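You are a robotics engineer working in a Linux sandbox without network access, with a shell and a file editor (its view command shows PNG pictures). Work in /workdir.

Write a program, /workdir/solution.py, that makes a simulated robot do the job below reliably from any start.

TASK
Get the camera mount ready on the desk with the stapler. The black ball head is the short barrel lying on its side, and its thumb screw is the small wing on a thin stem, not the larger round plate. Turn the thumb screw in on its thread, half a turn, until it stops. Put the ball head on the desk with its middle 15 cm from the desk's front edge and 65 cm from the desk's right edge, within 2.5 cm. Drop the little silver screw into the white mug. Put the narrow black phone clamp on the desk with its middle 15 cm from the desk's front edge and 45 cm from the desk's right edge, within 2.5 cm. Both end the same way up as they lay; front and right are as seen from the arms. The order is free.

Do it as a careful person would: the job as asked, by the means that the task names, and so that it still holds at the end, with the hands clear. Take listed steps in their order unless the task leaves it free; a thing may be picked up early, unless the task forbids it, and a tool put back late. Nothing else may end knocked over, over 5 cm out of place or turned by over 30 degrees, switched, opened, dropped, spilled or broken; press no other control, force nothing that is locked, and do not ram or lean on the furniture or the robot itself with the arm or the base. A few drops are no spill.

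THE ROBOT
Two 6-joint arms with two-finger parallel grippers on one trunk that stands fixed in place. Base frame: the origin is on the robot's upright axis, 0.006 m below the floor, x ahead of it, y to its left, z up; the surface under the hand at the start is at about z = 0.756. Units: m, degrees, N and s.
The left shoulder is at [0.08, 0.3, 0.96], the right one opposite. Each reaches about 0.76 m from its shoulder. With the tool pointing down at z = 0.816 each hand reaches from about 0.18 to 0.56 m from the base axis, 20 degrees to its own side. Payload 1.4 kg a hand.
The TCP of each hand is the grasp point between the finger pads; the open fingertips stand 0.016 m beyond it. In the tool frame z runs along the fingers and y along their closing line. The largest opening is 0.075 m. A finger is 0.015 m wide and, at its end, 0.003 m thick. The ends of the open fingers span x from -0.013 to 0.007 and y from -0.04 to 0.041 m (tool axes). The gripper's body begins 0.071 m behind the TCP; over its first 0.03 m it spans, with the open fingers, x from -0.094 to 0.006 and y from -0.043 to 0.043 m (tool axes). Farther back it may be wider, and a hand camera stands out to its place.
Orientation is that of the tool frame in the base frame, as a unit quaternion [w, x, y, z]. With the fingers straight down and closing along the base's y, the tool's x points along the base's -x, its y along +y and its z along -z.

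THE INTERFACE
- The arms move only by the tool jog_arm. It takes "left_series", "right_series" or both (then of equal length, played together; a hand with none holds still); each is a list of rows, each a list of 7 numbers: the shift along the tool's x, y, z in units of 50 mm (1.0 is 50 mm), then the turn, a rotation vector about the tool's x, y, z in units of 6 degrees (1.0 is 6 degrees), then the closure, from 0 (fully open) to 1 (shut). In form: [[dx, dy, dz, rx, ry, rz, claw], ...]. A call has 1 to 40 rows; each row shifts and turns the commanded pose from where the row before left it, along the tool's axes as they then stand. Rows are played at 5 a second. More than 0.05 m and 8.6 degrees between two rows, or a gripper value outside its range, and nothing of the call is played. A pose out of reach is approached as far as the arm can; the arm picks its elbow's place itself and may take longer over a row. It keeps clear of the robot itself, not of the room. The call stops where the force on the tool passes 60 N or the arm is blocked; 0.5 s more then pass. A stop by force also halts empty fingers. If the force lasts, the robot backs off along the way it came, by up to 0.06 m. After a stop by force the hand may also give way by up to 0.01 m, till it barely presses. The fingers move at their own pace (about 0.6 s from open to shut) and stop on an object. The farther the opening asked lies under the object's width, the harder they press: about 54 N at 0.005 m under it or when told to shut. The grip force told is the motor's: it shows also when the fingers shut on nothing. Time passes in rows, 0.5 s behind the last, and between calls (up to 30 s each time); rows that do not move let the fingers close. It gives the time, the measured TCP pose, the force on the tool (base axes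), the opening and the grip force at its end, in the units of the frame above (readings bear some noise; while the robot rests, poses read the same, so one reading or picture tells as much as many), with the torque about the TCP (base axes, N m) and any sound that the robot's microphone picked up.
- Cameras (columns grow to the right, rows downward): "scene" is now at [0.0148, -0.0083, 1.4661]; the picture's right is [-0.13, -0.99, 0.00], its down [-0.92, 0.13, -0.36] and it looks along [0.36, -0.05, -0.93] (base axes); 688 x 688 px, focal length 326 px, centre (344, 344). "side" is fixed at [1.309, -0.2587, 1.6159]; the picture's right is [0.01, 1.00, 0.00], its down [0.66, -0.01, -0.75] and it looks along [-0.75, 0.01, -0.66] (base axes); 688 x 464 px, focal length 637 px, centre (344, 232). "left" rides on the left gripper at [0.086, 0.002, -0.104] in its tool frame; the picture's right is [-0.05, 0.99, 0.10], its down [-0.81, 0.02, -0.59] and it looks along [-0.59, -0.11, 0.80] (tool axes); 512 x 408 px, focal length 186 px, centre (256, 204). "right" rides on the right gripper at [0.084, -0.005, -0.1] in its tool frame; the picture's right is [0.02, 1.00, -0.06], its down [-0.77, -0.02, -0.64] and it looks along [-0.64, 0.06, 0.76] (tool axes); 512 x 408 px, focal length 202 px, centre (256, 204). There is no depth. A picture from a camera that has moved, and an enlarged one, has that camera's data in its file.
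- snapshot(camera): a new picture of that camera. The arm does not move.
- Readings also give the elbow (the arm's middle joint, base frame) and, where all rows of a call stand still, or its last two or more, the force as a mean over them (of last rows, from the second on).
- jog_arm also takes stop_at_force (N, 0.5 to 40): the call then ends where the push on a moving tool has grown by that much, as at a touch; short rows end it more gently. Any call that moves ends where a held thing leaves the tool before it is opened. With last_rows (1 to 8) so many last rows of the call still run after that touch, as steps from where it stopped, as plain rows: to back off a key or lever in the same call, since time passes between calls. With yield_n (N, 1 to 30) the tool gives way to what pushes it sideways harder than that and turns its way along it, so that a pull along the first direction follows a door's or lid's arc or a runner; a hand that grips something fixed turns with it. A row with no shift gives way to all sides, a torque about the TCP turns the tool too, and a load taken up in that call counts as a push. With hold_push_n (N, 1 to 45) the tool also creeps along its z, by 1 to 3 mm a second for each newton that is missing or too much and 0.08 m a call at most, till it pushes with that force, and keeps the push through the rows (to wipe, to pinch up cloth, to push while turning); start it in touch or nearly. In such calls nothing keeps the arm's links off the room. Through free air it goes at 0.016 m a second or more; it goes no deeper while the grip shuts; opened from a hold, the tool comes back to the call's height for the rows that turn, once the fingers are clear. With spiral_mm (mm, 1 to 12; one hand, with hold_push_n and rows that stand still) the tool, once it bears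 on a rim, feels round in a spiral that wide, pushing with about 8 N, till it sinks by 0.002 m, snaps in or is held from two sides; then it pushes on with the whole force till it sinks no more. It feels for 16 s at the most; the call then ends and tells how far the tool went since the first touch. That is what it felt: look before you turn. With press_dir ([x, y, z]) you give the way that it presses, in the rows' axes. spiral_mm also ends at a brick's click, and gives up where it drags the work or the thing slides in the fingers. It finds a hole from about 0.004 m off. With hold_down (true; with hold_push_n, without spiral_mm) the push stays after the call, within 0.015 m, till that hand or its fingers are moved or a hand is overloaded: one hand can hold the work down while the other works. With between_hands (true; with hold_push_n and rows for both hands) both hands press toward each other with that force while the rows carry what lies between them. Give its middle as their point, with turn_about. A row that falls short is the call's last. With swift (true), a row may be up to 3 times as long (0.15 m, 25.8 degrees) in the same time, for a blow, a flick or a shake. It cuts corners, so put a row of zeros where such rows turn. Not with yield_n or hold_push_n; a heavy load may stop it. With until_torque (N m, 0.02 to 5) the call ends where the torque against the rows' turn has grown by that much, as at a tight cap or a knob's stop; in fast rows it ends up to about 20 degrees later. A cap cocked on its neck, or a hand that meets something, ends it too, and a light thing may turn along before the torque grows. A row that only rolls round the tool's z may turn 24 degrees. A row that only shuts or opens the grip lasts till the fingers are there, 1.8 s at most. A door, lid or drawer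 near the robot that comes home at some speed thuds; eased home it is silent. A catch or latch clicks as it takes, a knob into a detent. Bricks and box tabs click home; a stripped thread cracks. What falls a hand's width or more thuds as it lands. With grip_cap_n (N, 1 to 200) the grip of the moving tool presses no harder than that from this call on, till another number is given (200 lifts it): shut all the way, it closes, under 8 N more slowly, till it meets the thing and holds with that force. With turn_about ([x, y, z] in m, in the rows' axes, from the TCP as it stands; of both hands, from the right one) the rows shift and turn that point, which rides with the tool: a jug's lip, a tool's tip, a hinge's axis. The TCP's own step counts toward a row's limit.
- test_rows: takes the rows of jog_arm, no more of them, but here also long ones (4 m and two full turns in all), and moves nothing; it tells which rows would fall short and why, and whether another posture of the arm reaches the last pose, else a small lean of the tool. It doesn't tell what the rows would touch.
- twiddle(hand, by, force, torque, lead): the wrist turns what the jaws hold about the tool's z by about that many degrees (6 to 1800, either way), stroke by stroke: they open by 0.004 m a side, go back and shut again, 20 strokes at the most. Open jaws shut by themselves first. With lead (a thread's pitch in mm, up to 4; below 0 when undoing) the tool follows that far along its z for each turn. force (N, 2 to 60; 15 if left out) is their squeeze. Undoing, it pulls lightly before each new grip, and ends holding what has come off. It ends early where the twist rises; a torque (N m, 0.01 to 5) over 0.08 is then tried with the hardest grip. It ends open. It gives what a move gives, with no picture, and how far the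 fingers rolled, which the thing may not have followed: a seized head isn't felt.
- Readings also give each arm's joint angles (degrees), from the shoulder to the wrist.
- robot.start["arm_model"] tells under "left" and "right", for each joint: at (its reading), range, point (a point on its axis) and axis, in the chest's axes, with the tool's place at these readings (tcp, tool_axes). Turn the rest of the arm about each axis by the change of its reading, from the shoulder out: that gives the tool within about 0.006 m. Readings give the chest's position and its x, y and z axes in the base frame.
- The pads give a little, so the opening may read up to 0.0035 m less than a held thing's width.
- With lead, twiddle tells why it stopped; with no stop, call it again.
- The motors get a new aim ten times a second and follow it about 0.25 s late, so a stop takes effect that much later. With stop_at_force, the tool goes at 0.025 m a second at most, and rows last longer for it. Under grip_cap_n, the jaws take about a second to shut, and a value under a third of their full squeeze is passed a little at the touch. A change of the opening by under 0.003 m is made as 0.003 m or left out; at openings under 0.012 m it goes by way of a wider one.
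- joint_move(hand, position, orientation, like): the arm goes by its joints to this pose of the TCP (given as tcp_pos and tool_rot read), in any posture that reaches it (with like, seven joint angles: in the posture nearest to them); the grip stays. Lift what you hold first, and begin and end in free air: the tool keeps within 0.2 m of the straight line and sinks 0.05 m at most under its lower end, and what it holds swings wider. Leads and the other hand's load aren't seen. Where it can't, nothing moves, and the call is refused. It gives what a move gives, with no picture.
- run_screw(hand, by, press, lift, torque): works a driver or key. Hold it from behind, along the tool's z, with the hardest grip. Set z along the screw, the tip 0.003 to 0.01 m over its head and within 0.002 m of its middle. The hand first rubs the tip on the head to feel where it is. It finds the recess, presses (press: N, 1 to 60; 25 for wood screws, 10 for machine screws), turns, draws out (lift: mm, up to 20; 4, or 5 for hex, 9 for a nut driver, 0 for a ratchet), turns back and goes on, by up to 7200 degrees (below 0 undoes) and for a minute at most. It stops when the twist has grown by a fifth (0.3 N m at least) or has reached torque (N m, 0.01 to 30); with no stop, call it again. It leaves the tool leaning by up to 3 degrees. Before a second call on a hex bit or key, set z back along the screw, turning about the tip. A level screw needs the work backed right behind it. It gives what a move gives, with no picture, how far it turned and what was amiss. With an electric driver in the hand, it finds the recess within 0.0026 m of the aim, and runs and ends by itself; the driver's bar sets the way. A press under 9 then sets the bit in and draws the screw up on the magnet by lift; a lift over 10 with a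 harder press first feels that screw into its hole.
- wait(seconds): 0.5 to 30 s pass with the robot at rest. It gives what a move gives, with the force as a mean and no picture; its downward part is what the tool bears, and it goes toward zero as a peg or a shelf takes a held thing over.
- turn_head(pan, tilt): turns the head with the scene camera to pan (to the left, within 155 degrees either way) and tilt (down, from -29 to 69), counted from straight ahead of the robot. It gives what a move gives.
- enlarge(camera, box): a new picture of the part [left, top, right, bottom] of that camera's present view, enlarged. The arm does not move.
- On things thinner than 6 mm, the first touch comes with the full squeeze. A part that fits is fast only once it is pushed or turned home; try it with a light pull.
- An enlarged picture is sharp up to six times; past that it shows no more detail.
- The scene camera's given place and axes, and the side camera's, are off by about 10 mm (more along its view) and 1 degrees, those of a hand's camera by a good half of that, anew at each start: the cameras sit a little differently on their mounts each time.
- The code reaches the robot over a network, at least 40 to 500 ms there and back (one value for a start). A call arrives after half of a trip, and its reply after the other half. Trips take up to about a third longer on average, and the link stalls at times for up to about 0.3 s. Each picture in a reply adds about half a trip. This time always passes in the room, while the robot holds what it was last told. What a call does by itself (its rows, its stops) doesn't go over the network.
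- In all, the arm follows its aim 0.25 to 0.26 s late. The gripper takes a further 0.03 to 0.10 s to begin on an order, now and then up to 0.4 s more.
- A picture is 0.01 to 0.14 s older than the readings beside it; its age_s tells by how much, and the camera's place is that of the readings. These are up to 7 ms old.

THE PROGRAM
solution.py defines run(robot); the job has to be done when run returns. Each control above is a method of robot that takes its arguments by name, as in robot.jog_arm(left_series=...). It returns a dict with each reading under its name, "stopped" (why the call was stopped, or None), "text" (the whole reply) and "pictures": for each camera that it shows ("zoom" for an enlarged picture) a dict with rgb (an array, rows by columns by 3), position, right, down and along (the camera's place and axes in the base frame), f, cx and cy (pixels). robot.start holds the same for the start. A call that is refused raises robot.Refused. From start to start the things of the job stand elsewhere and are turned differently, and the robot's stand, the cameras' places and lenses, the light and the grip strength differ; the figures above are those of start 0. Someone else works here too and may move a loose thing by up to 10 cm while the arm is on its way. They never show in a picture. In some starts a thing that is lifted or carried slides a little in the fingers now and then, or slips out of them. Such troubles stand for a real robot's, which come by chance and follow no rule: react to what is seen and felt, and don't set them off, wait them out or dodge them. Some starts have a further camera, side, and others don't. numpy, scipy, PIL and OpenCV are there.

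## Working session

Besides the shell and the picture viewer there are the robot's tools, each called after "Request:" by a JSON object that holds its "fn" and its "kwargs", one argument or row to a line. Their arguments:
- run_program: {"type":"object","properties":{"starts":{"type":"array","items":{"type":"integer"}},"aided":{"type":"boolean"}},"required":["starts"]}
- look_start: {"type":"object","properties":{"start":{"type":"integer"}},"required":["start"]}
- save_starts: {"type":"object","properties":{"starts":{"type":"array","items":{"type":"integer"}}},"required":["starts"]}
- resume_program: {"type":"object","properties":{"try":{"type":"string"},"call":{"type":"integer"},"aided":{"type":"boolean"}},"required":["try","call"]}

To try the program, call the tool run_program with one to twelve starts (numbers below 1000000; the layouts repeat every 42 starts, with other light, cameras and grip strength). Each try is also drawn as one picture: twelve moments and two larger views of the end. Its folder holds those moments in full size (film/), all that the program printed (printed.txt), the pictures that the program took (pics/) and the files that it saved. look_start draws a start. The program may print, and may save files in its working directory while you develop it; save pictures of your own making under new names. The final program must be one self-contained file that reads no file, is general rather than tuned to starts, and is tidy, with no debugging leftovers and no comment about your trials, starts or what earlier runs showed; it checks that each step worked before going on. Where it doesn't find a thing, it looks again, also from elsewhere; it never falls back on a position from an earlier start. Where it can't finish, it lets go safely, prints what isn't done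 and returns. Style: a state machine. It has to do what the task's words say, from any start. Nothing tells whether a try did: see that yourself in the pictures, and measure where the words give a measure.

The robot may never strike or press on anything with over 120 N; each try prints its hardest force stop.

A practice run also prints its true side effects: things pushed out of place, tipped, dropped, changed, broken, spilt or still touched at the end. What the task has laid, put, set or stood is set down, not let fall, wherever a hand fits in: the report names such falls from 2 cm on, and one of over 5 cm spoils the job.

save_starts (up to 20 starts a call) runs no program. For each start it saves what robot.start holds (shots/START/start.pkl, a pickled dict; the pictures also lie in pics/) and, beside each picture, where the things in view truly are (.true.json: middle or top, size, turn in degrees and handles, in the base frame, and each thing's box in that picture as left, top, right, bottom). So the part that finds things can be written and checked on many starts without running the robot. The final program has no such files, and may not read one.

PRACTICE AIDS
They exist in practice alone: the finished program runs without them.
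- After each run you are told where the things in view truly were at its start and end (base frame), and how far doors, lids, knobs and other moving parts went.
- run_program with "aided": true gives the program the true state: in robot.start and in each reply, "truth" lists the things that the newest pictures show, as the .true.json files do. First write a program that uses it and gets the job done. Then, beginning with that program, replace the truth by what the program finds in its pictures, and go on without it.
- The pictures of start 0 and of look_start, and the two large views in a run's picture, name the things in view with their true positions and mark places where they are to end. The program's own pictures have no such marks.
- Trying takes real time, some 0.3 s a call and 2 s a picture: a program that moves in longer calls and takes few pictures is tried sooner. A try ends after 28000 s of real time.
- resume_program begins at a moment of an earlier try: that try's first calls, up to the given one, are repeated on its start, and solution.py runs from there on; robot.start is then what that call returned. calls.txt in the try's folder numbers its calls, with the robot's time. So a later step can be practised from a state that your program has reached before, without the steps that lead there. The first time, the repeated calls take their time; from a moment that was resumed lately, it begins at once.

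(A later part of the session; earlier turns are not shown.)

```bash
cd /workdir && cat src/70_planning.py
```

```text
# --------------------------------------------------------------------------- what is known, and planning in it

GOALS = {"ball head": (0.15, 0.65), "clamp": (0.15, 0.45)}  # from the desk's front edge and from its right edge
HOVER = 0.045  # how far above a grasp the hand stops to look
CARRY = 0.024  # how far above the desk things are carried
AMPLE = 0.025  # more room than this makes no plan better

# T and seat are the tool's pose in the thing's frame, before and after the fingers have turned the thing square.
Grasp = namedtuple("Grasp", "T seat opening width cost")
Pick = namedtuple("Pick", "arm grasp way_out margin")


def pinch_pose(point, depth, turn, tilt):
    """The tool pose that has a point in the middle of the finger blades, which reach this deep below it."""
    corners = np.array([[0.006, -0.056], [0.006, 0.015], [0.005, TIP], [-0.0064, TIP], [-0.0274, -0.0116]])
    edge = np.vstack([np.linspace(a, b, 150) for a, b in zip(corners, corners[1:])])
    edge = np.insert(edge, 1, 0, axis=1) @ tool_rotation(0, tilt).T
    level = edge[:, 2].min() + depth
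    across = edge[np.abs(edge[:, 2] - level) < 0.0004, 0]
    return pose(point - rot("z", turn) @ [(across.min() + across.max()) / 2, 0, level], tool_rotation(turn, tilt))


def grasps_of(thing):
    """The ways to take a thing from the desk, from pinches given as (point, depth, turn, opening, width, cost, skew)."""
    if thing.name == "ball head":
        pinches = [((-0.021, 0, 0), 0.011, 0, 0.056, 0.0348, 0, 20), ((-0.024, 0, 0), 0.011, 180, 0.056, 0.0348, 4, 20)]
    elif thing.name == "clamp":
        pinches = [((x, 0, 0.015), 0.011, turn, 0.056, 0.0336, 0, 20) for x in (-0.029, 0.029) for turn in (0, 180)]
        pinches += [((0, 0, 0.006), 0.0055, turn, 0.056, 0.0336, 3, 10) for turn in (0, 180)]
        pinches += [((x, y, 0.021), 0.008, turn, 0.032, 0.009, cost, 40) for x in (-0.0325, 0.0325) for turn in (90, 270)
                    for y, cost in ((-0.014, 9), (-0.007, 3), (0.007, 3), (0.014, 9))]
    elif thing.name == "mug":
        pinches = [(rot("z", around) @ (MUG_RADIUS - 0.003, 0, MUG_HEIGHT - 0.008), 0.012, around + side, 0.03, 0.006, 0, 0)
                   for around in range(45, 316, 15) for side in (-90, 90)]
    else:
        pinches = [((-0.001, 0, 0), 0.0047, turn, 0.034, 0.012, abs(wrap(turn - 90, 180)) / 45, 0)
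                   for turn in range(0, 360, 15)]
    grasps, best_tilt = [], 2 if thing.name == "screw" else 17
    for point, depth, turn, opening, width, cost, play in pinches:
        point = np.array(point) * thing.scale
        for tilt in (*range(-23, 38, 5), *range(40, 55, 2)):
            seat = pinch_pose(point, depth, turn, tilt)
            grasps += [Grasp(pose(point, rot("z", skew)) @ pose(-point) @ seat, seat, opening + abs(skew) / 2500,
                             width * thing.scale, (cost + abs(skew) / 2.5 + abs(tilt - best_tilt) / 10) / 1000)
                       for skew in range(-play, play + 1, 10)]
    return grasps


def spheres_of(thing):
    """Spheres that cover a thing, in its own frame."""
    corners = np.vstack([part[::max(1, len(part) // 10)] for part in thing.shape])
    return np.c_[corners, np.full(len(corners), 0.001)]


class World:
    """The desk and the things on it, as last seen."""

    def __init__(self):
        self.desk, self.floor = None, SHOULDER_PLATE[0, 2]
        self.things, self.goals, self.clutter = {}, {}, []
        self.random = np.random.default_rng(0)

    def distance(self, name, goal):
        """How far a thing lies from the goal of a thing."""
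        return np.linalg.norm((self.things[name].at - self.goals[goal])[:2]) if name in self.things else math.inf

    def blocks(self, *without):
        """Everything to keep clear of, but for the things named."""
        blocks = [Block.around(SHOULDER_PLATE), Block((0, 0), 0, (0, 0), 2.0, 0.05)] + self.clutter
        blocks += [Block(shoulder, 0, (0, 0), 1.15, 0.065) for shoulder in SHOULDERS]
        if self.desk:
            divider = box((self.desk.depth - 0.01, 2.0), (0.1, self.desk.width - 0.1), (0.25,))
            blocks.append(Block.around(apply(self.desk.frame, divider)))
        return blocks + [block for thing in self.things.values() if thing.name not in without for block in thing.blocks()]

    # looking

    def plan_of(self, view, beyond):
        """The desk top in a view, up to so far beyond its back seam, with the things that are known hidden."""
        plan = view.from_above(self.desk.frame, (0, self.desk.depth + beyond), (0.03, self.desk.width - 0.04), 0.002)
        return plan.hide([part for thing in self.things.values() for part in thing.parts], 2 if beyond > 0 else 5)

    def close_up(self, eye, middle, half):
        view = eye.view(cube(middle, half))
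        return view.hide([part for thing in self.things.values() for part in thing.parts], 3)

    def search(self, eye, view, names):
        """Finds the things named in a view from this eye, and confirms each in an enlarged picture."""
        if "mug" in names:
            guess = spot_mug(self.plan_of(view, 0.11), self.floor)
            mug, quality = recognise_mug(self.close_up(eye, guess.at + 0.07 * UP, 0.07), guess)
            if quality > 0.6:
                self.things["mug"] = mug
        for name in (name for name in GOALS if name in names):
            plan = self.plan_of(view, 0.03)
            dark = cv2.morphologyEx(dark_mask(plan, 41).astype(np.uint8), cv2.MORPH_CLOSE, disc(5))
            guesses = [recognise_dark(plan, name, points.mean(0)) for points in patches(plan, dark, self.floor, 4e-4)[:5]]
            for guess, _ in sorted(guesses, key=lambda entry: -entry[1])[:2]:
                at = np.r_[guess.at[:2], self.floor]
                thing, quality = recognise_dark(self.close_up(eye, at, 0.06), name, at)
                if quality > 0.5 and all(np.linalg.norm(known.at - thing.at) > 0.04 for known in self.things.values()
                                         if known.name != "screw"):
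                    self.things[name] = thing
                    break
        if "screw" in names:
            for at in spot_specks(self.plan_of(view, -0.045), self.floor, 5):  # short of the divider's own screws
                screw, quality = recognise_screw(self.close_up(eye, at, 0.02), at)
                if quality > 0.4:
                    self.things["screw"] = screw
                    break

    def note_clutter(self, view):
        self.clutter = find_clutter(self.plan_of(view, -0.012), self.floor)

    def blind_spots(self, eye):
        """Points of the desk that an eye may miss: behind tall things, then all along the front and the middle."""
        tall = [*(self.things["mug"].blocks()[:1] if "mug" in self.things else ()), *self.clutter]
        spots = [np.r_[block.centre + 0.09 * unit(block.centre - eye[:2]), self.floor] for block in tall[:4]]
        return spots + list(apply(self.desk.frame, box((0.05, 0.28), np.arange(0.12, self.desk.width, 0.24), (0,))))

    def vantage(self, arm, point):
        """The best pose for an arm's camera to look at a point from: (merit, pose)."""
        swing, reach = arm.linkage.polar(pose(point, DOWN))[:2]
        poses = arm.linkage.from_polar([
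            (swing + aside, reach - short, self.floor + height, turn, tilt, 0) for aside in (-15, 0, 15)
            for short in (-0.08, 0, 0.06, 0.15) for height in (0.1, 0.17, 0.24) for turn in (-60, -30, 0, 30, 60)
            for tilt in (-15, 0, 15, 30, 45)])
        cameras, rooms = poses @ arm.camera, self.margins(arm, poses, FULL_OPENING, self.blocks())
        toward = point - cameras[:, :3, 3]
        in_view = np.sum(unit(toward) * (poses[:, :3, :3] @ (-0.24, 0, 0.97)), 1)
        merit = in_view + 10 * np.minimum(self.sight_room(cameras, point, self.blocks()), 0.02)
        merit = (merit - np.linalg.norm(toward, axis=1)) * (rooms > 0.02)
        return merit.max(), poses[merit.argmax()]

    # clearance

    def margins(self, arm, poses, opening, blocks, tips_down=False, close=()):
        """For each tool pose, the least room to the arm's limits, the desk, the blocks and those it has to come close to."""
        margin = arm.slack(poses)
        able = margin > -0.005
        if able.any():
            blade, body = (carried(poses[able], spheres) for spheres in hand_spheres(opening, arm.camera))
            rooms = [margin[able], room_around(blade, blocks, -1.0 if tips_down else self.floor),
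                     room_around(body, [*blocks, *close], self.floor - 0.005), 3 * room_around(blade, close)]
            margin[able] = np.minimum.reduce(rooms)
        return margin

    def access(self, arm, poses, opening, blocks, close=(), rise=HOVER):
        """The room at tool poses on the desk and on the better way out of each: straight up, or back along the fingers."""
        back = -poses[:, :3, 2] / np.maximum(-poses[:, 2, 2:3], 0.7)
        back[:, 2] = 1
        ways = rise * np.array([np.broadcast_to(UP, back.shape), back])
        rooms = np.array([np.minimum(*(self.margins(arm, shifted(poses, share * way), opening, blocks, True, close)
                                       for share in (0.4, 1.0))) for way in ways])
        best, rows = np.minimum(rooms, AMPLE).argmax(0), np.arange(len(poses))
        return np.minimum(rooms[best, rows], self.margins(arm, poses, opening, blocks, True, close)), ways[best, rows]

    @staticmethod
    def sight_room(cameras, point, blocks):
        """For each camera pose, how far its line of sight to a point passes from the blocks."""
        points = point + np.linspace(0.1, 0.9, 12)[:, None, None] * (cameras[:, :3, 3] - point)
        return np.min([block.distance(points).min(0) for block in blocks], 0)

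    def route(self, arm, goal, blocks, load=None):
        """Polar knots of a clear way to a pose: high for an empty hand, low and level with a load (spheres)."""
        ends = np.array([arm.linkage.polar(arm.pose), arm.linkage.polar(goal)])
        spread = np.array([15, 0.07, 0.04, 25, 10 if load is None else 0, 0])
        share = np.linspace(0, 1, 11)[:, None]
        cruise, random = self.floor + 0.16, self.random

        def judge(knots):
            polar = (knots[:, :-1, None] + share * np.diff(knots, axis=1)[:, :, None]).reshape(len(knots), -1, 6)
            poses = arm.linkage.from_polar(polar)
            room = self.margins(arm, poses, max(arm.width, arm.opening), blocks, load is not None)
            if load is not None:
                spheres = carried(poses, load)
                room = np.minimum(room, np.minimum(room_around(spheres, blocks), 2.5 * room_around(spheres, [], self.floor)))
            room, places = room.reshape(len(knots), -1), poses[:, :3, 3].reshape(len(knots), -1, 3)
            from_ends = np.linalg.norm(places[:, :, None] - places[:, None, [0, -1]], axis=-1)
            wanted = np.minimum((room[:, None, [0, -1]] + 0.25 * from_ends).min(2), 0.035)
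            steps = np.linalg.norm(np.diff(places, axis=1), axis=-1)
            level = np.linalg.norm(np.diff(places[..., :2], axis=1), axis=-1)
            off_height = cruise - places[:, 1:, 2] if load is None else places[:, 1:, 2] - ends[:, 2].min()
            cost = (steps + 30 * level * off_height.clip(0)).sum(1) + np.abs(np.diff(knots[..., 3:], axis=1)).sum((1, 2)) / 800
            lack = (wanted - room).clip(0)
            return cost + 60 * lack.max(1) + 60 * lack.mean(1), (room - np.minimum(wanted - 0.006, 0.008)).min(1)

        best = ends[[0, 0, 0, 1, 1]]
        best[2] = ends.mean(0)
        options = np.array([best] * 12)
        options[:, 1:4, 2] = np.maximum(best[1:4, 2], np.tile([0, cruise, cruise + 0.05], 4)[:, None])
        options[:, 1:4, 1] = np.minimum(best[1:4, 1], np.repeat([1, 0.52, 0.44, 0.36], 3)[:, None])
        for scale in np.geomspace(1.3, 0.1, 14):
            cost, spare = judge(options)
            best, clear = options[cost.argmin()], spare[cost.argmin()] >= 0
            options = np.array([best] * 40)
            options[1:, 1:4] += scale * spread * random.normal(size=(39, 3, 6)) * (random.random((39, 3, 6)) < 0.3)
        if not clear:
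            raise Trouble(f"there is no clear way for the {arm.name} hand")
        return best

    # choosing

    def picks(self, thing, arms, grasps, *without):
        """The best ways for these arms to take a thing, were the things named not there."""
        blocks = self.blocks(thing.name, *without)
        poses = thing.pose @ np.array([grasp.T for grasp in grasps])
        openings = np.array([grasp.opening for grasp in grasps])
        close = thing.blocks()[3:] if thing.name == "ball head" else ()
        found = []
        for arm in arms:
            own = []
            for opening in np.unique(openings):
                chosen = np.flatnonzero(openings == opening)
                rooms, ways = self.access(arm, poses[chosen], opening, blocks, close)
                for at in (poses[chosen], shifted(poses[chosen], ways)):
                    rooms = np.minimum(rooms, 3 * self.sight_room(at @ arm.camera, thing.at, blocks))
                own += [Pick(arm, grasps[k], way, room) for k, way, room in zip(chosen, ways, rooms) if room > 0.002]
            found += sorted(own, key=lambda pick: pick.grasp.cost - min(pick.margin, AMPLE))[:40]
        return found

    def free_spots(self, *without):
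        """Points of the desk between the arms, the roomiest first."""
        spots = box(np.arange(0.36, 0.49, 0.04), np.arange(-0.2, 0.17, 0.06), (self.floor,))
        room = np.min([block.beside(spots) for block in self.blocks(*without)], 0)
        room = np.minimum(room, 1.5 * apply(inverse(self.desk.frame), spots)[:, 0])
        return spots[np.argsort(0.2 * np.linalg.norm(spots[:, :2] - (0.38, -0.05), axis=1) - room.clip(0, 0.19))]

    def spots_aside(self, thing, arm):
        """Points near the mug where it would be off the goals and out of an arm's way to a thing."""
        mug = self.things["mug"]
        spots = lathe(2, mug.at, [(0, radius) for radius in (0.08, 0.11, 0.14, 0.17, 0.2)], 18)
        keep_free = [Block.around(np.vstack([cube(thing.at, 0.04), cube(arm.linkage.base, 0.04)]))]
        keep_free += [Block(self.goals[name], 0, (0, 0), self.floor, 0.04) for name in GOALS]
        room = np.min([block.beside(spots) for block in self.blocks("mug") + keep_free], 0)
        room = np.minimum(room, apply(inverse(self.desk.frame), spots)[:, :2].min(1))
        return spots[np.argsort(0.1 * np.linalg.norm(spots - mug.at, axis=1) - np.minimum(room, 0.11))[:5]]

    def placing(self, arm, thing, grasp, spots):
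        """The best of the spots to set a held thing down on, and how turned: (merit, the thing there, the way out)."""
        turns = [thing.turn] if thing.name == "mug" else range(0, 360, 15)
        options = [(spot, turn) for spot in spots for turn in turns]
        frames = np.array([pose((*spot[:2], thing.at[2]), rot("z", turn)) for spot, turn in options])
        blocks = self.blocks(thing.name)
        rooms, ways = self.access(arm, frames @ grasp.seat, grasp.opening, blocks)
        rooms = np.minimum(rooms, room_around(carried(frames, spheres_of(thing)), blocks))
        if thing.name == "ball head":
            ahead, shoulder = frames[:, :2, 0], arm.rig.right.linkage.base
        else:
            ahead, shoulder = -unit((frames @ grasp.seat)[:, :2, 0]), arm.linkage.base
        in_line = np.sum(ahead * unit(frames[:, :2, 3] - shoulder[:2]), 1)
        merit = np.minimum(rooms - 0.008, AMPLE) + 0.003 * (in_line - 1)
        k = merit.argmax()
        return merit[k], thing.put(*options[k]), ways[k]

    def transfer(self, thing, arms, wanted):
        """A pick and a spot for moving a thing to a wanted spot or, failing that, to where it is easier to take."""
        picks, options = self.picks(thing, arms, grasps_of(thing)), []
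        for spots, detour in ((wanted, 0.0), (self.free_spots(thing.name)[:2], 0.012)):
            for pick in picks if len(spots) else ():
                merit, there, _ = self.placing(pick.arm, thing, pick.grasp, spots)
                if merit > 0:
                    options.append((merit / 2 + min(pick.margin, AMPLE) - pick.grasp.cost - detour, pick, there.at))
        if not options:
            raise Trouble(f"the {thing.name} cannot be reached")
        return max(options, key=lambda option: option[0])[1:]

    def drop(self, arm):
        """The best pose for letting the screw go into the mug: (merit, pose, the way out)."""
        mug = self.things["mug"]
        top, out = self.floor + MUG_HEIGHT * mug.scale, unit((mug.at - arm.linkage.base) * [1, 1, 0])
        wall = [Block(at, 0, (0, 0), top, 0.003) for at in lathe(2, mug.at, [(0, MUG_RADIUS * mug.scale - 0.002)], 20)]
        options = [(depth, ahead, turn, tilt) for depth in (0.028, 0.016, 0.004) for ahead in (0, 0.006)
                   for turn in range(-90, 91, 30) for tilt in range(8, 70, 5)]
        poses = np.array([pinch_pose(np.r_[mug.at[:2], top - depth] + ahead * out, 0.0045, heading(out) + turn, tilt)
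                          for depth, ahead, turn, tilt in options])
        rooms, ways = self.access(arm, poses, 0.02, self.blocks("mug", "screw"), wall, 0.07)
        depth, _, turn, tilt = np.array(options).T
        merit = np.minimum(rooms, AMPLE) + (depth - 0.028) / 6 - np.abs(turn) / 50000 - np.abs(tilt - 18) / 30000
        k = merit.argmax()
        return merit[k], poses[k], ways[k]

    def presentations(self, twister):
        """Poses of the ball head in the air with its thumb screw raised toward the twister, and the twister's room."""
        frames = np.array([pose(spot + 0.062 * UP, rot("z", turn) @ rot("x", roll))
                           for spot in self.free_spots("ball head")[:14] for turn in range(-60, 31, 10) for roll in (42, 52)])
        blocks = self.blocks("ball head")
        stroke = [wing_pinch(0, HOVER)] + [wing_pinch(angle) for angle in range(0, 201, 40)]
        rooms = [self.margins(twister, frames @ T, 0.03, blocks) for T in stroke]
        return frames, np.min(rooms + [room_around(carried(frames, spheres_of(self.things["ball head"])), blocks)], 0)

    def presenting(self, holder, grasp, presentations):
        """The best of the presentations for this hold on the ball head: (merit, pose of the ball head)."""
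        frames, rooms = presentations
        rooms = np.minimum(rooms, self.margins(holder, frames @ grasp.seat, grasp.width, self.blocks("ball head")))
        merit = np.minimum(rooms - 0.008, AMPLE) + rooms / 20
        return merit.max(), frames[merit.argmax()]


def wing_pinch(angle, standoff=0.0, scale=1.0):
    """The tool's pose in the ball head's frame when it pinches the wing, turned in by this angle."""
    along_screw = np.array([[0, -1, 0], [0, 0, -1], [1, 0, 0]])
    return pose(WING * scale + (0, TIP - 0.0035 + standoff, 0), along_screw @ rot("z", angle))
```

```bash
cd /workdir && cat src/80_job.py
```

```text
# --------------------------------------------------------------------------- the job

Hold = namedtuple("Hold", "arm thing grasp")
CHORES = {"screw": "the little screw is not in the mug",
          "thumb screw": "the thumb screw is not turned in to its stop",
          "ball head": "the ball head is not in its place",
          "clamp": "the phone clamp is not in its place",
          "mug": "the mug is not back where it stood"}
NEEDS = {"screw": ("mug", "screw"), "thumb screw": ("ball head",)}
LIGHT_GRIP, FULL_GRIP = 12, 200
TRIES = 6  # for each chore
WELL_PLACED = 0.01
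HALF_TURN = 180
STOP_TORQUE = 0.17  # beyond what the free thread takes


class Job:
    """The state machine. Each state is a method that does one step, checks it and returns the next state."""

    def __init__(self, robot):
        self.rig, self.world = Rig(robot), World()
        self.head = Head(self.rig)
        self.holder, self.twister = self.rig.right, self.rig.left
        self.done, self.tries = {"mug"}, Counter()
        self.ready = self.screw_released = False
        self.overview = self.chore = self.hold = self.spot = None
        self.turned = 0.0

    def run(self):
        state = self.prepare
        while state:
            try:
                state = state()
            except Trouble as trouble:
                print(f"{state.__name__}: {trouble}")
                self.tries["trouble"] += 1
                state = self.recover if self.tries["trouble"] < 25 else self.finish

    # states

    def prepare(self):
        """Clears the view, finds the desk, feels its height and measures the cameras' mounts."""
        self.tries["prepare"] += 1
        if self.tries["prepare"] > 3:
            return self.finish
        for arm in self.rig.arms:
            self.park(arm)
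        self.head.calibrate((62, 67, 58)[self.tries["prepare"] - 1])
        self.locate_desk(SHOULDER_PLATE[0, 2] - 0.1)
        self.survey(("mug", "ball head", "clamp", "screw"))
        heights = []
        for arm in self.rig.arms:
            heights.append(self.feel_desk(arm))
            self.park(arm)
        if np.ptp(heights) > 0.025:
            raise Trouble("the hands disagree about the desk's height")
        for arm, height in zip(self.rig.arms, heights):
            arm.bias[2] += np.mean(heights) - height
        self.locate_desk(np.mean(heights))
        self.ready = True
        return self.choose

    def choose(self):
        """Looks at the desk with the hands clear, notes what is done and picks the next chore."""
        self.survey({"mug", "ball head", "clamp", "screw"} - (self.done & {"screw"}))
        if self.screw_released and "screw" not in self.world.things:
            self.done.add("screw")
        self.screw_released = False
        for name in self.world.goals:
            lenient = name in self.done or name == "mug" or self.tries[name] >= TRIES / 2
            self.done.discard(name)
            if self.world.distance(name, name) < WELL_PLACED * (1.5 if lenient else 1):
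                self.done.add(name)
        waiting = [chore for chore in CHORES if chore not in self.done and self.tries[chore] < TRIES]
        if "thumb screw" in waiting and "ball head" in waiting:
            waiting.remove("ball head")
        if "clamp" in waiting and self.world.distance("clamp", "ball head") < 0.1:
            waiting.insert(0, "clamp")
        if not waiting:
            return self.finish
        self.chore = min(waiting, key=lambda chore: (chore == "mug", self.tries[chore] // 3))
        self.tries[self.chore] += 1
        return self.look_around

    def look_around(self):
        """Searches with the hands' cameras for what the chore needs and the scene camera does not show."""
        for name in NEEDS.get(self.chore, [self.chore]):
            if name not in self.world.things and not self.search_by_hand(name):
                self.tries[self.chore] += 2
                raise Trouble(f"the {name} cannot be found within reach")
        return {"screw": self.take_screw, "thumb screw": self.take_ball_head}.get(self.chore, self.take_to_goal)

    def take_to_goal(self):
        thing = self.world.things[self.chore]
        return self.take_across(thing, [self.world.goals[thing.name]])

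    def take_screw(self):
        screw = self.world.things["screw"]
        drops = {arm: self.world.drop(arm)[0] for arm in self.rig.arms}
        able = [arm for arm in drops if drops[arm] > 0]
        if not able:
            raise Trouble("the mug cannot be reached")
        picks = self.world.picks(screw, able, grasps_of(screw))
        if not picks:
            return self.take_across(screw, [])
        self.take(screw, max(picks, key=lambda pick: min(pick.margin, AMPLE) + drops[pick.arm] - pick.grasp.cost))
        return self.drop_screw

    def drop_screw(self):
        """Carries the screw to the mug, makes sure of the mug and lets the screw go inside its rim."""
        arm = self.hold.arm
        merit, inside, way_out = self.world.drop(arm)
        if merit <= 0:
            raise Trouble("the mug cannot be reached")
        self.carry(shifted(inside, way_out))
        try:
            arm.sight(self.world.things["mug"])
        except Trouble:
            return self.find_mug_again
        for share in (0.6, 0.3, 0.0):
            if arm.settle(shifted(inside, share * way_out), 0.0025) > 0.008:
                arm.move(shifted(inside, way_out))
                raise Trouble("the fingers did not get into the mug")
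        arm.grip(arm.width + 0.009)
        self.hold, self.screw_released = None, True
        arm.move(shifted(inside, way_out))
        self.park(arm)
        return self.choose

    def find_mug_again(self):
        arm = self.hold.arm
        self.tries["find mug"] += 1
        arm.move(arm.pose @ pose((0, 0, -0.02)))
        self.travel(arm, arm.linkage.from_polar([30 * arm.side, 0.32, self.world.floor + 0.16, 0, 10, 0])[0])
        self.survey(("mug", "ball head", "clamp"))
        if "mug" not in self.world.things or self.tries["find mug"] > TRIES:
            raise Trouble("the mug cannot be made out")
        return self.drop_screw

    def take_ball_head(self):
        """The holder takes the ball head by the rear of its barrel, which leaves the thumb screw free."""
        world, thing = self.world, self.world.things["ball head"]
        grasps = [grasp for grasp in grasps_of(thing) if grasp.T[1, 1] > 0.98 and grasp.T[0, 2] > 0.1]
        presentations = world.presentations(self.twister)
        options = [(min(world.presenting(self.holder, pick.grasp, presentations)[0], pick.margin) - pick.grasp.cost, pick)
                   for pick in world.picks(thing, [self.holder], grasps)]
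        merit, pick = max(options, key=lambda option: option[0], default=(-1, None))
        if merit < (0.008 if self.tries["thumb screw"] < 3 else 0.0):
            return self.take_across(thing, [])
        self.take(thing, pick)
        return self.present

    def present(self):
        """Raises the thumb screw toward the other hand."""
        _, frame = self.world.presenting(self.holder, self.hold.grasp, self.world.presentations(self.twister))
        self.carry(frame @ self.hold.grasp.seat)
        self.holder.settle(frame @ self.hold.grasp.seat, 0.004)
        return self.pinch_wing

    def pinch_wing(self):
        """The twister looks at the held ball head twice on its way in, and shuts its fingers on the wing."""
        arm, thing, frame = self.twister, self.hold.thing, self.held_frame()

        def pinch(standoff):
            return frame @ wing_pinch(self.turned, standoff, thing.scale)

        arm.opening = 0.045
        self.travel(arm, pinch(HOVER))
        arm.fade()
        arm.doubt = 2 * arm.doubt  # the holder's bias counts too
        for standoff in (HOVER, 0.014):
            arm.settle(pinch(standoff), 0.003)
            view = arm.view(cube(frame[:3, 3], 0.04))
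            view.hide(self.holder.hand(), 0.004 * view.pixels_per_metre(frame[:3, 3]))
            arm.sight_outline(view, moved(frame, thing.shape), 1, 0.3 * np.median(view.grey))
        arm.grip(0.016)
        arm.settle(pinch(0.011))
        if arm.settle(pinch(0)) > 0.004 or not 0.002 < arm.pinch(FULL_GRIP) < 0.007:
            raise Trouble("the fingers did not close on the thumb screw")
        return self.turn_thumb_screw

    def turn_thumb_screw(self):
        """Rolls the wing in, in small steps near the half turn, until its stop is felt or seen to drag the barrel."""
        arm, seat = self.twister, self.hold.grasp.seat
        width, free, resisted, hard = arm.width, [0.1, 0.1], 0, False
        while not hard and resisted < (2 if self.turned > HALF_TURN + 3 else 6) and self.turned < HALF_TURN + 20:
            step = 3 if resisted else np.clip(HALF_TURN - 6 - self.turned, 3, 12)
            before = arm.reading
            arm.play(line(arm.aim, arm.aim @ pose(rotation=rot("z", step)), turn=5))
            if arm.width < 0.002:
                raise Trouble("the fingers slipped off the thumb screw")
            self.turned += math.degrees(turn_between(before, arm.reading)[2])
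            torque = -arm.read("torque") @ arm.reading[:3, 2]
            excess = torque - np.median(free[-4:])
            hard = excess > 4 * STOP_TORQUE or arm.width > width + 0.002
            resisted = resisted + 1 if excess > STOP_TORQUE else 0
            if not resisted and self.turned < HALF_TURN - 5:
                free.append(torque)
        felt = hard or (resisted and self.turned > HALF_TURN)
        self.turned = self.turned - 8 if resisted else 0.0
        self.release_wing()
        self.check_hold(firm=False)
        if not felt and math.degrees(turn_between(seat, self.hold.grasp.seat)[1]) < 5:
            raise Trouble("the thumb screw did not come to its stop")
        self.done.add("thumb screw")
        self.park(arm)
        self.spot = self.world.goals["ball head"]
        return self.set_down

    def set_down(self):
        """Carries what is held to its spot, or to a free one, lowers it till it rests and lets it go."""
        arm, thing, grasp = self.hold
        for spots in ([self.spot], self.world.free_spots(thing.name)[:6]):
            merit, there, way_out = self.world.placing(arm, thing, grasp, spots)
            if merit > 0:
                break
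        self.carry(shifted(there.pose @ grasp.seat, CARRY * UP), firm=False)
        target = there.pose @ self.hold.grasp.seat
        arm.settle(shifted(target, 0.01 * UP), 0.002, 3)
        arm.touch_down(0.03)
        target[2, 3] = arm.pose[2, 3]
        arm.settle(target, 0.003, 3)
        self.let_go(way_out)
        self.park(arm)
        return self.choose

    def recover(self):
        """Sets down what is still held, and takes the hands away for a new look."""
        self.release_wing()
        if self.hold and self.hold.arm.width < 0.002:
            self.hold = None
        for arm in self.rig.arms:
            if not self.hold or arm is not self.hold.arm:
                self.park(arm)
        if not self.hold:
            return self.choose if self.ready else self.prepare
        self.tries["set down"] += 1
        if self.tries["set down"] > 2:
            self.put_down_here()
            return self.recover
        self.spot = self.held_frame()[:3, 3]
        return self.set_down

    def finish(self):
        """Leaves the hands empty and clear, and tells what is not done."""
        try:
            self.release_wing()
            if self.hold:
                self.put_down_here()
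            for arm in self.rig.arms:
                self.park(arm)
        except Trouble as trouble:
            print(f"Not done: the hands are not clear, because {trouble}.")
        for chore, complaint in CHORES.items():
            if chore not in self.done:
                print(f"Not done: {complaint}.")

    # steps that the states share

    def locate_desk(self, height):
        desk = find_desk(self.head.view(), height)
        if desk is None:
            raise Trouble("the desk cannot be made out")
        self.world.desk, self.world.floor = desk, height
        self.world.goals = {name: apply(desk.frame, (*place, 0)) for name, place in GOALS.items()}

    def survey(self, names):
        self.overview, self.world.things = self.head.view(), {}
        self.world.search(self.head, self.overview, names)
        self.world.note_clutter(self.overview)

    def search_by_hand(self, name):
        """Looks for a thing at the scene camera's blind spots, and once more from close by where it shows."""
        things = self.world.things
        for spot in self.world.blind_spots(self.overview.eye):
            self.look_at(spot, name)
            if name in things:
                from_afar = things.pop(name)
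                self.look_at(from_afar.at, name)
                things.setdefault(name, from_afar)
                self.world.note_clutter(self.overview)
                return True
        return False

    def look_at(self, spot, name):
        world = self.world
        (merit, vantage), arm = max(((world.vantage(arm, spot), arm) for arm in self.rig.arms), key=lambda v: v[0][0])
        if merit < 0.6:
            return
        self.park(arm.other)
        arm.opening = FULL_OPENING
        self.travel(arm, vantage)
        for known in world.things.values():
            if known.name != "screw" and np.linalg.norm(known.at - spot) < 0.14:
                with suppress(Trouble):
                    arm.sight(known)
        world.search(arm, arm.view().only_near(spot, 0.2), [name])

    def feel_desk(self, arm):
        """Touches a bare spot of the desk with shut fingers; gives the height of their tips."""
        world = self.world
        poses = np.array([pose(spot + TIP * UP, tool_rotation(heading(spot - arm.linkage.base)))
                          for spot in world.free_spots()])
        rooms, _ = world.access(arm, poses, FULL_OPENING, world.blocks())
        self.travel(arm, shifted(poses[np.minimum(rooms, 0.04).argmax()], 0.07 * UP))
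        arm.opening = 0
        arm.touch_down(0.15, 0.012)
        height = arm.tip_height()
        arm.move(shifted(arm.pose, 0.025 * UP))
        arm.calibrate_camera()
        return height

    def held_frame(self):
        return self.hold.arm.pose @ inverse(self.hold.grasp.seat)

    def travel(self, arm, goal):
        held, parts = [], arm.other.hand()
        if self.hold:
            held = [self.hold.thing.name]
            if self.hold.arm is not arm:
                parts += moved(self.held_frame(), self.hold.thing.shape)
        arm.follow(self.world.route(arm, goal, [*self.world.blocks(*held), *map(Block.around, parts)]), 0.03)

    def park(self, arm):
        parked = arm.linkage.from_polar([88 * arm.side, 0.29, 1.0, 0, 15, 0])[0]
        if gap(arm.pose, parked)[0] > 0.04:
            self.travel(arm, parked)

    def take_across(self, thing, spots):
        """Takes a thing to carry it to one of the spots; where the mug stands in the way, it takes the mug first."""
        world = self.world
        if "mug" in world.things and thing.name != "mug":
            grasps = grasps_of(thing)
            room = max((pick.margin for pick in world.picks(thing, self.rig.arms, grasps)), default=-1)
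            free = max(world.picks(thing, self.rig.arms, grasps, "mug"), key=lambda pick: pick.margin, default=None)
            if free and room < min(0.008, free.margin - 0.004):
                world.goals.setdefault("mug", world.things["mug"].at)
                self.tries[self.chore] -= 0.5
                thing, spots = world.things["mug"], world.spots_aside(thing, free.arm)
        pick, self.spot = world.transfer(thing, self.rig.arms, spots)
        self.take(thing, pick)
        return self.set_down

    def take(self, thing, pick):
        """Goes to a thing, looks at it twice on the way down, grips it and lifts it clear of the desk."""
        arm, grasp, target = pick.arm, pick.grasp, thing.pose @ pick.grasp.T
        force = LIGHT_GRIP if thing.name == "screw" else FULL_GRIP
        self.park(arm.other)
        arm.opening = FULL_OPENING if pick.margin > 0.02 else grasp.opening
        self.travel(arm, shifted(target, pick.way_out))
        arm.sight(thing)
        arm.settle(shifted(target, 0.6 * pick.way_out), 0.002)
        if thing.name == "screw":  # too small to show its distance, so the desk is felt before the second look
            arm.opening = grasp.opening
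            arm.settle(shifted(target, 0.25 * pick.way_out), 0.002)
            arm.rest_on(thing.floor)
            arm.sight(thing)
        else:
            arm.sight(thing)
            arm.grip(grasp.opening)
            arm.settle(shifted(target, 0.4 * pick.way_out), 0.002)
        if arm.settle(target) > 0.005 or not 0.5 * grasp.width < arm.pinch(force) < (grasp.width + grasp.opening) / 2:
            arm.grip(grasp.opening)
            arm.move(shifted(target, pick.way_out))
            raise Trouble(f"the fingers did not close on the {thing.name}")
        self.hold = Hold(arm, thing, grasp._replace(width=arm.width))
        self.tries["set down"] = 0
        arm.settle(shifted(arm.pose, pick.way_out * CARRY / HOVER), 0.004, 2)
        self.check_hold()

    def check_hold(self, firm=True):
        """Feels that the thing is still in the fingers, and looks at how it sits there."""
        arm, thing, grasp = self.hold
        if arm.width < 0.002:
            raise Trouble(f"the {thing.name} slipped out of the fingers")
        if thing.name not in GOALS:
            return
        seat, quality = arm.find_seat(thing.shape, grasp)
        if quality > 0.55:
            self.hold = Hold(arm, thing, grasp._replace(T=seat, seat=seat))
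        if firm and (quality < 0.4 or min(gap(T, seat)[0] for T in (grasp.T, grasp.seat)) > 0.008):
            raise Trouble(f"the {thing.name} does not sit well in the fingers")

    def carry(self, goal, firm=True):
        arm, thing, grasp = self.hold
        load = spheres_of(thing)
        load[:, :3] = apply(inverse(grasp.seat), load[:, :3])
        arm.follow(self.world.route(arm, goal, self.world.blocks(thing.name), load), 0.018)
        self.check_hold(firm)

    def release_wing(self):
        """Opens the twister and draws it back, if it is at the thumb screw."""
        arm = self.twister
        if gap(arm.pose, self.holder.pose)[0] < 0.07:
            arm.play([pose(arm.reading[:3, 3], arm.aim[:3, :3])])
            arm.grip(arm.opening or arm.width + 0.01)
            arm.move(arm.pose @ pose((0, 0, -HOVER)))

    def put_down_here(self):
        arm = self.hold.arm
        arm.touch_down(arm.pose[2, 3] - self.world.floor + 0.01)
        self.let_go(HOVER * UP)

    def let_go(self, way_out):
        (arm, thing, _), frame = self.hold, self.held_frame()
        self.world.things[thing.name] = thing.put(frame[:3, 3], heading(frame[:3, 0]))
        arm.grip(arm.width + 0.018)
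        self.hold = None
        arm.settle(shifted(arm.pose, way_out), 0.01, 1)


def run(robot):
    Job(robot).run()
```

```bash
cd /workdir && cat src/60_robot.py
```

```text
# --------------------------------------------------------------------------- cameras and arms

class Trouble(Exception):
    """A step did not work out."""


class Rig:
    """The robot, its latest readings and its two arms."""

    def __init__(self, robot):
        self.robot, self.readings = robot, dict(robot.start)
        self.lenses = {name: View.of(picture, np.eye(4)) for name, picture in robot.start["pictures"].items()}
        self.left, self.right = self.arms = Arm(self, "left"), Arm(self, "right")

    def call(self, control, **arguments):
        try:
            reply = getattr(self.robot, control)(**arguments)
        except self.robot.Refused as refusal:
            raise Trouble(f"{control} was refused: {refusal}") from refusal
        self.readings.update(reply)
        return reply

    def picture(self, camera, T=None, points=None):
        """A new picture; given points and the camera's pose T, it is enlarged to them."""
        if points is None:
            return self.call("snapshot", camera=camera)["pictures"][camera]
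        lens = self.lenses[camera]
        pixels = lens.project(apply(inverse(T), points))
        span = lens.size * np.clip((np.ptp(pixels, axis=0) / lens.size).max(), 1 / 6, 0.9)
        corner = np.clip((pixels.min(0) + pixels.max(0) - span) / 2, 0, lens.size - span)
        return self.call("enlarge", camera=camera, box=[int(v) for v in (*corner, *corner + span)])["pictures"]["zoom"]


class Head:
    """The scene camera, whose mount is measured against the robot's own shoulder plate."""

    def __init__(self, rig):
        self.rig, self.mount, self.T = rig, np.eye(4), np.eye(4)

    def turn(self, pan, tilt):
        self.rig.call("turn_head", pan=float(pan), tilt=float(tilt))
        picture = self.rig.picture("scene")
        self.T = camera_pose(picture) @ self.mount
        return picture

    def calibrate(self, tilt):
        picture = self.turn(0, tilt)
        given = camera_pose(picture)
        fit = fit_outline(View.of(picture, np.eye(4)), lambda six: [apply(inverse(given @ nudge(six)), SHOULDER_PLATE)],
                          np.zeros(6), [0.01, 0.01, 0.015, 0.017, 0.017, 0.017], 22, contrast=10)
        if fit.quality < 0.5:
            raise Trouble("the scene camera does not show the shoulder plate")
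        self.mount = nudge(fit.values)
        self.T = given @ self.mount

    def view(self, points=None):
        view = View.of(self.rig.picture("scene", self.T, points), self.T)
        return view.hide([SHOULDER_PLATE] + self.rig.left.parts() + self.rig.right.parts(), 3)


class Arm:
    """One arm. Its readings are off by a bias that changes with posture; its own camera measures that bias."""

    BIAS_SPREAD = np.array([0.007, 0.007, 0.007, 0.05, 0.05, 0.04])
    FRICTION_LEAD = np.radians([0.13, 0.4, 0.2, 0.2, 0.18, 0.15])

    def __init__(self, rig, name):
        self.rig, self.name, self.side = rig, name, 1 if name == "left" else -1
        self.linkage = Linkage(rig.readings["arm_model"][name], np.array(rig.readings["chest position"]))
        self.aim = self.sighted_from = self.reading
        self.camera = inverse(self.reading) @ camera_pose(rig.readings["pictures"][name])
        self.opening = self.width
        self.bias, self.doubt = np.zeros(6), np.diag(self.BIAS_SPREAD ** 2)
        self.leads = np.outer([-1, 1], self.FRICTION_LEAD)  # how far each joint trails its command, either way

    def read(self, what):
        return np.array(self.rig.readings[f"{self.name}_{what}"], float)

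    @property
    def reading(self):
        return pose(self.read("tcp_pos"), Rotation.from_quat(np.roll(self.read("tool_rot"), -1)).as_matrix())

    @property
    def pose(self):
        return twisted(self.reading, self.bias)

    @property
    def width(self):
        return float(self.read("gripper_width"))

    @property
    def other(self):
        return self.rig.right if self is self.rig.left else self.rig.left

    def slack(self, poses):
        return self.linkage.solve(twisted(poses, -self.bias)).slack

    def hand(self):
        return moved(self.pose, hand_parts(self.width))

    def parts(self):
        """Convex parts that cover the arm as it stands."""
        posture, base = self.linkage.solve(self.reading[None]), self.linkage.base
        chain = [base - 0.09 * UP, base, posture.elbow[0], posture.elbow[0] + 0.06 * UP, posture.knuckle[0],
                 posture.wrist[0], apply(self.pose, (-0.044, 0, -0.11))]
        joint = lathe(2, 0, [(-0.047, 0.02), (-0.02, 0.047), (0.02, 0.047), (0.047, 0.02)], 8)
        housing = self.camera[:3, 3] - 0.015 * self.camera[:3, 2]
        stalk = [cube(housing, 0.02), np.vstack([cube(housing, 0.011), cube(housing * [0, 1, 1], 0.011)])]
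        links = [np.vstack([a + joint, b + joint]) for a, b in zip(chain, chain[1:])]
        return links + self.hand() + moved(self.pose, stalk)

    # moving

    def play(self, aims, **options):
        """Leads the commanded pose through these poses, one a row."""
        for first in range(0, len(aims), 36):
            way = [self.aim, *line(self.aim, aims[first], 0.045, 8), *aims[first + 1:first + 36]][:41]
            rows = [[*apply(inverse(a), b[:3, 3]) / 0.05, *np.degrees(turn_between(a, b)) / 6,
                     np.clip(1 - self.opening / FULL_OPENING, 0, 1)] for a, b in zip(way, way[1:])]
            reply = self.rig.call("jog_arm", **{f"{self.name}_series": np.array(rows).tolist()}, **options)
            self.aim = self.reading if reply["stopped"] or "out of reach" in reply["text"] else way[-1]
            if reply["stopped"]:
                raise Trouble(reply["stopped"].split(";")[0])
            if "out of reach" in reply["text"]:  # an absolute move on the spot makes the commanded pose known again
                self.rig.call("joint_move", hand=self.name, position=self.read("tcp_pos").tolist(),
                              orientation=self.read("tool_rot").tolist(), like=self.read("joint angles").tolist())

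    def follow(self, knots, step):
        """Goes by the polar knots of a route."""
        poses = []
        for a, b in zip(knots, knots[1:]):
            swing, reach, height, turn, tilt, lean = b - a
            length = np.linalg.norm([math.radians(swing) * max(a[1], b[1]), reach, height])
            count = math.ceil(max(length / step, (abs(swing + turn) + math.hypot(tilt, lean)) / 6, 1))
            poses.extend(self.linkage.from_polar(np.linspace(a, b, count + 1)[1:]))
        self.leads = np.outer([-1, 1], self.FRICTION_LEAD)
        self.play(twisted(poses, -self.bias))

    def move(self, goal, step=0.012):
        self.play(line(self.aim, twisted(goal, -self.bias), step))

    def settle(self, goal, tolerance=0.0012, tries=8):
        """Closes in on a pose, leading each joint through its friction; gives the distance that is left."""
        target, weights = twisted(goal, -self.bias), np.array([1, 1, 1, 0.12, 0.12, 0.12])
        for _ in range(tries):
            before = self.reading
            error, lead = twist(before, target), twist(before, self.aim)
            if np.linalg.norm(error * [1, 1, 1, 0.04, 0.04, 0.04]) < tolerance:
                break
            if lead[:3] @ unit(error[:3]) > (0.018 if self.opening else 0.028):
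                break
            J = self.linkage.jacobian(self.read("joint angles"), before[:3, 3])
            K = J.T * weights
            to_joints, lever = np.linalg.solve(K @ K.T + 1e-4 * np.eye(6), K * weights), np.linalg.norm(K, axis=1)
            need, lack = to_joints @ error * lever, self.leads - to_joints @ lead
            lead += J @ (np.minimum(lack[0], 0) * (need < -0.0005) + np.maximum(lack[1], 0) * (need > 0.0005))
            self.play(line(self.aim, twisted(target, lead), 0.006, 4))
            went = to_joints @ twist(before, self.reading) * lever
            self.leads = np.where([went < -0.0004, went > 0.0004], to_joints @ twist(self.reading, self.aim), self.leads)
        return gap(self.reading, target)[0]

    def touch_down(self, limit, step=0.004):
        """Lowers the hand until it, or what it holds, rests on something; then it barely presses."""
        for _ in range(math.ceil((limit + 0.03) / step)):
            before = self.reading[2, 3]
            self.play(line(self.aim, shifted(self.aim, -step * UP), 0.0041))
            lag = self.reading[2, 3] - self.aim[2, 3]
            if before - self.reading[2, 3] < 0.4 * step and lag > (0.005 if self.read("wrist_force")[2] > 5 else 0.018):
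                self.play([shifted(self.aim, (lag - 0.003) * UP)])
                return
        raise Trouble("the hand did not meet the desk")

    def tip_height(self):
        return np.vstack(self.hand())[:, 2].min()

    def rest_on(self, floor):
        """Sets the fingertips on the desk, which tells the bias in height."""
        self.touch_down(0.03, 0.005)
        self.fade()
        gain = self.doubt[2] / (self.doubt[2, 2] + 0.0004 ** 2)
        self.adopt(self.bias + gain * (floor - self.tip_height()), self.doubt - np.outer(gain, self.doubt[2]), True)

    def grip(self, opening, **options):
        self.opening = opening
        self.play([self.aim] * 2, **options)
        return self.width

    def pinch(self, force):
        """Shuts the fingers slowly, then squeezes; gives the width of what they hold."""
        self.grip(0, grip_cap_n=7)
        return self.grip(0, grip_cap_n=force)

    # seeing

    def calibrate_camera(self):
        """Measures how the camera sits on the hand, from the fingers that it shows."""
        given, six, spread = self.camera, np.zeros(6), [0.005, 0.005, 0.005, 0.01, 0.01, 0.01]
        for opening in (0.025, FULL_OPENING):
            parts = hand_parts(self.grip(opening))
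            view = View.of(self.rig.picture(self.name, given, box((-0.03, 0.03), (-0.08, 0.08), (-0.03, 0.03))), given)
            view.hide(parts[4:], 12)

            def seen(mount, shape=parts[:4]):
                return moved(given @ inverse(given @ nudge(mount)), shape)

            _, shifts = match_outlines(view, [seen(six)], 60, 3, 1, 0.2 * np.median(view.grey))
            start = six - np.r_[shifts[0] / view.pixels_per_metre((0, 0, -0.01)), np.zeros(4)]
            fit = fit_outline(view, seen, start, spread, 15, prior=six)
            if fit.quality < 0.5:
                raise Trouble(f"the {self.name} camera does not show the fingers")
            six, spread = fit.values, fit.covariance
        self.camera = given @ nudge(six)

    def view(self, points=None):
        self.fade()
        T = self.pose @ self.camera
        view = View.of(self.rig.picture(self.name, T, points), T)
        return view.hide(self.hand(), 2 + 0.01 * view.f)

    def fade(self):
        """Lets what is known of the bias fade with the way that the arm has come since it was measured."""
        distance, angle = gap(self.sighted_from, self.reading)
        self.sighted_from = self.reading
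        kept = math.exp(-(0.1 + distance / 0.4 + angle / 120) ** 2)
        self.doubt = kept * self.doubt + (1 - kept) * np.diag(self.BIAS_SPREAD ** 2)

    def explain(self, view, point, shift):
        """The likeliest bias under which a point would show shifted by so many pixels, and its covariance."""
        J = np.array([view.project(self.as_seen(self.bias + step, [point])[0]) - view.project(point)
                      for step in 1e-5 * np.eye(6)]).T / 1e-5
        noise = np.eye(2) * (0.0007 * view.pixels_per_metre(point)) ** 2
        gain = self.doubt @ J.T @ np.linalg.inv(J @ self.doubt @ J.T + noise)
        return self.bias + gain @ shift, self.doubt - gain @ J @ self.doubt

    def as_seen(self, bias, parts):
        """Where parts would seem to be in this arm's views if its bias were another."""
        reading = self.reading
        return moved(twisted(reading, self.bias) @ inverse(twisted(reading, bias)), parts)

    def adopt(self, bias, doubt, good):
        if not good or np.linalg.norm(bias[:3]) > 0.03 or np.linalg.norm(bias[3:]) > 0.3:
            raise Trouble("the thing is not where it was")
        self.bias, self.doubt = bias, doubt

    def sight_outline(self, view, parts, polarity, contrast):
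        """Corrects the bias by the outline of a thing whose place is known."""
        middle = np.vstack(parts).mean(0)
        ray, per_metre = unit(middle - view.eye), view.pixels_per_metre(middle)
        changes = [np.r_[np.cross(roll * ray, self.pose[:3, 3] - middle) + nearer * ray, roll * ray]
                   for roll in (0, -0.07, 0.07, -0.14, 0.14, -0.21, 0.21) for nearer in (0, -0.012, 0.012)]
        scores, shifts = match_outlines(view, [self.as_seen(self.bias + change, parts) for change in changes],
                                        0.016 * per_metre + 0.1 * view.f, 0.0012 * per_metre, polarity, contrast)
        starts = [self.explain(view, middle, shifts[k])[0] + changes[k] for k in (0, *np.argsort(-scores)[:3])]
        fits = [fit_outline(view, lambda bias: self.as_seen(bias, parts), start, self.doubt, 0.004 * per_metre,
                            polarity, contrast / 6, prior=self.bias) for start in starts]
        fit = max(fits, key=lambda fit: fit.quality - 0.3 * np.linalg.norm(fit.values - self.bias))
        self.adopt(fit.values, fit.covariance, fit.quality > 0.65)

    def sight(self, thing):
        """Looks at a thing from close by and corrects the bias by it."""
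        if thing.name == "screw":
            view = self.view(cube(thing.at, 0.025))
            turned = [thing.put(thing.at, turn).parts for turn in range(0, 360, 15)]
            scores, shifts = match_glitter(view, turned, 0.024 * view.pixels_per_metre(thing.at))
            self.adopt(*self.explain(view, thing.at, shifts[scores.argmax()]), scores.max() > 0.35)
        elif thing.name == "mug":
            rim = mug_rim(thing.floor, *thing.at[:2], thing.scale)
            view = self.view(cube(rim[0].mean(0), 0.05))
            ridges = view.ridges(0.007 * view.pixels_per_metre(rim[0].mean(0)))
            self.sight_outline(ridges, rim, -1, 0.05 * np.median(view.grey))
        else:
            view = self.view(cube(thing.at + 0.005 * UP, 0.045))
            self.sight_outline(view, thing.parts, 1, 0.3 * np.median(view.grey))

    def find_seat(self, shape, grasp):
        """How a held thing now sits in the fingers, as the tool's pose in its frame, and how well that fits."""
        tool, seat = self.pose, grasp.seat
        view = self.view(cube((tool @ inverse(seat))[:3, 3], 0.045))
        per_metre, contrast = view.pixels_per_metre(tool[:3, 3]), 0.3 * np.median(view.grey[~view.hidden])

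        def held(six):
            return moved(tool @ nudge(six) @ inverse(seat), shape)

        skew = twist(np.eye(4), inverse(grasp.T) @ seat)
        spread = np.diag([0.005, 0.001, 0.005, 0.03, 0.2, 0.03]) ** 2 + np.outer(skew, skew)
        slides = [(x, 0, z, 0, pivot, 0) for x in (-0.006, 0, 0.006, 0.012) for z in (0, 0.005, 0.01, 0.015)
                  for pivot in (-0.5, -0.25, 0, 0.25, 0.5)]
        scores, _ = match_outlines(view, map(held, slides), 0.002 * per_metre, 0.001 * per_metre, 1, contrast)
        fits = [fit_outline(view, held, start, spread, 0.004 * per_metre, 1, contrast / 6, prior=np.zeros(6))
                for start in (0 * skew, skew / 2, skew, slides[scores.argmax()])]
        fit = max(fits, key=lambda fit: fit.quality)
        return seat @ inverse(nudge(fit.values)), fit.quality
```

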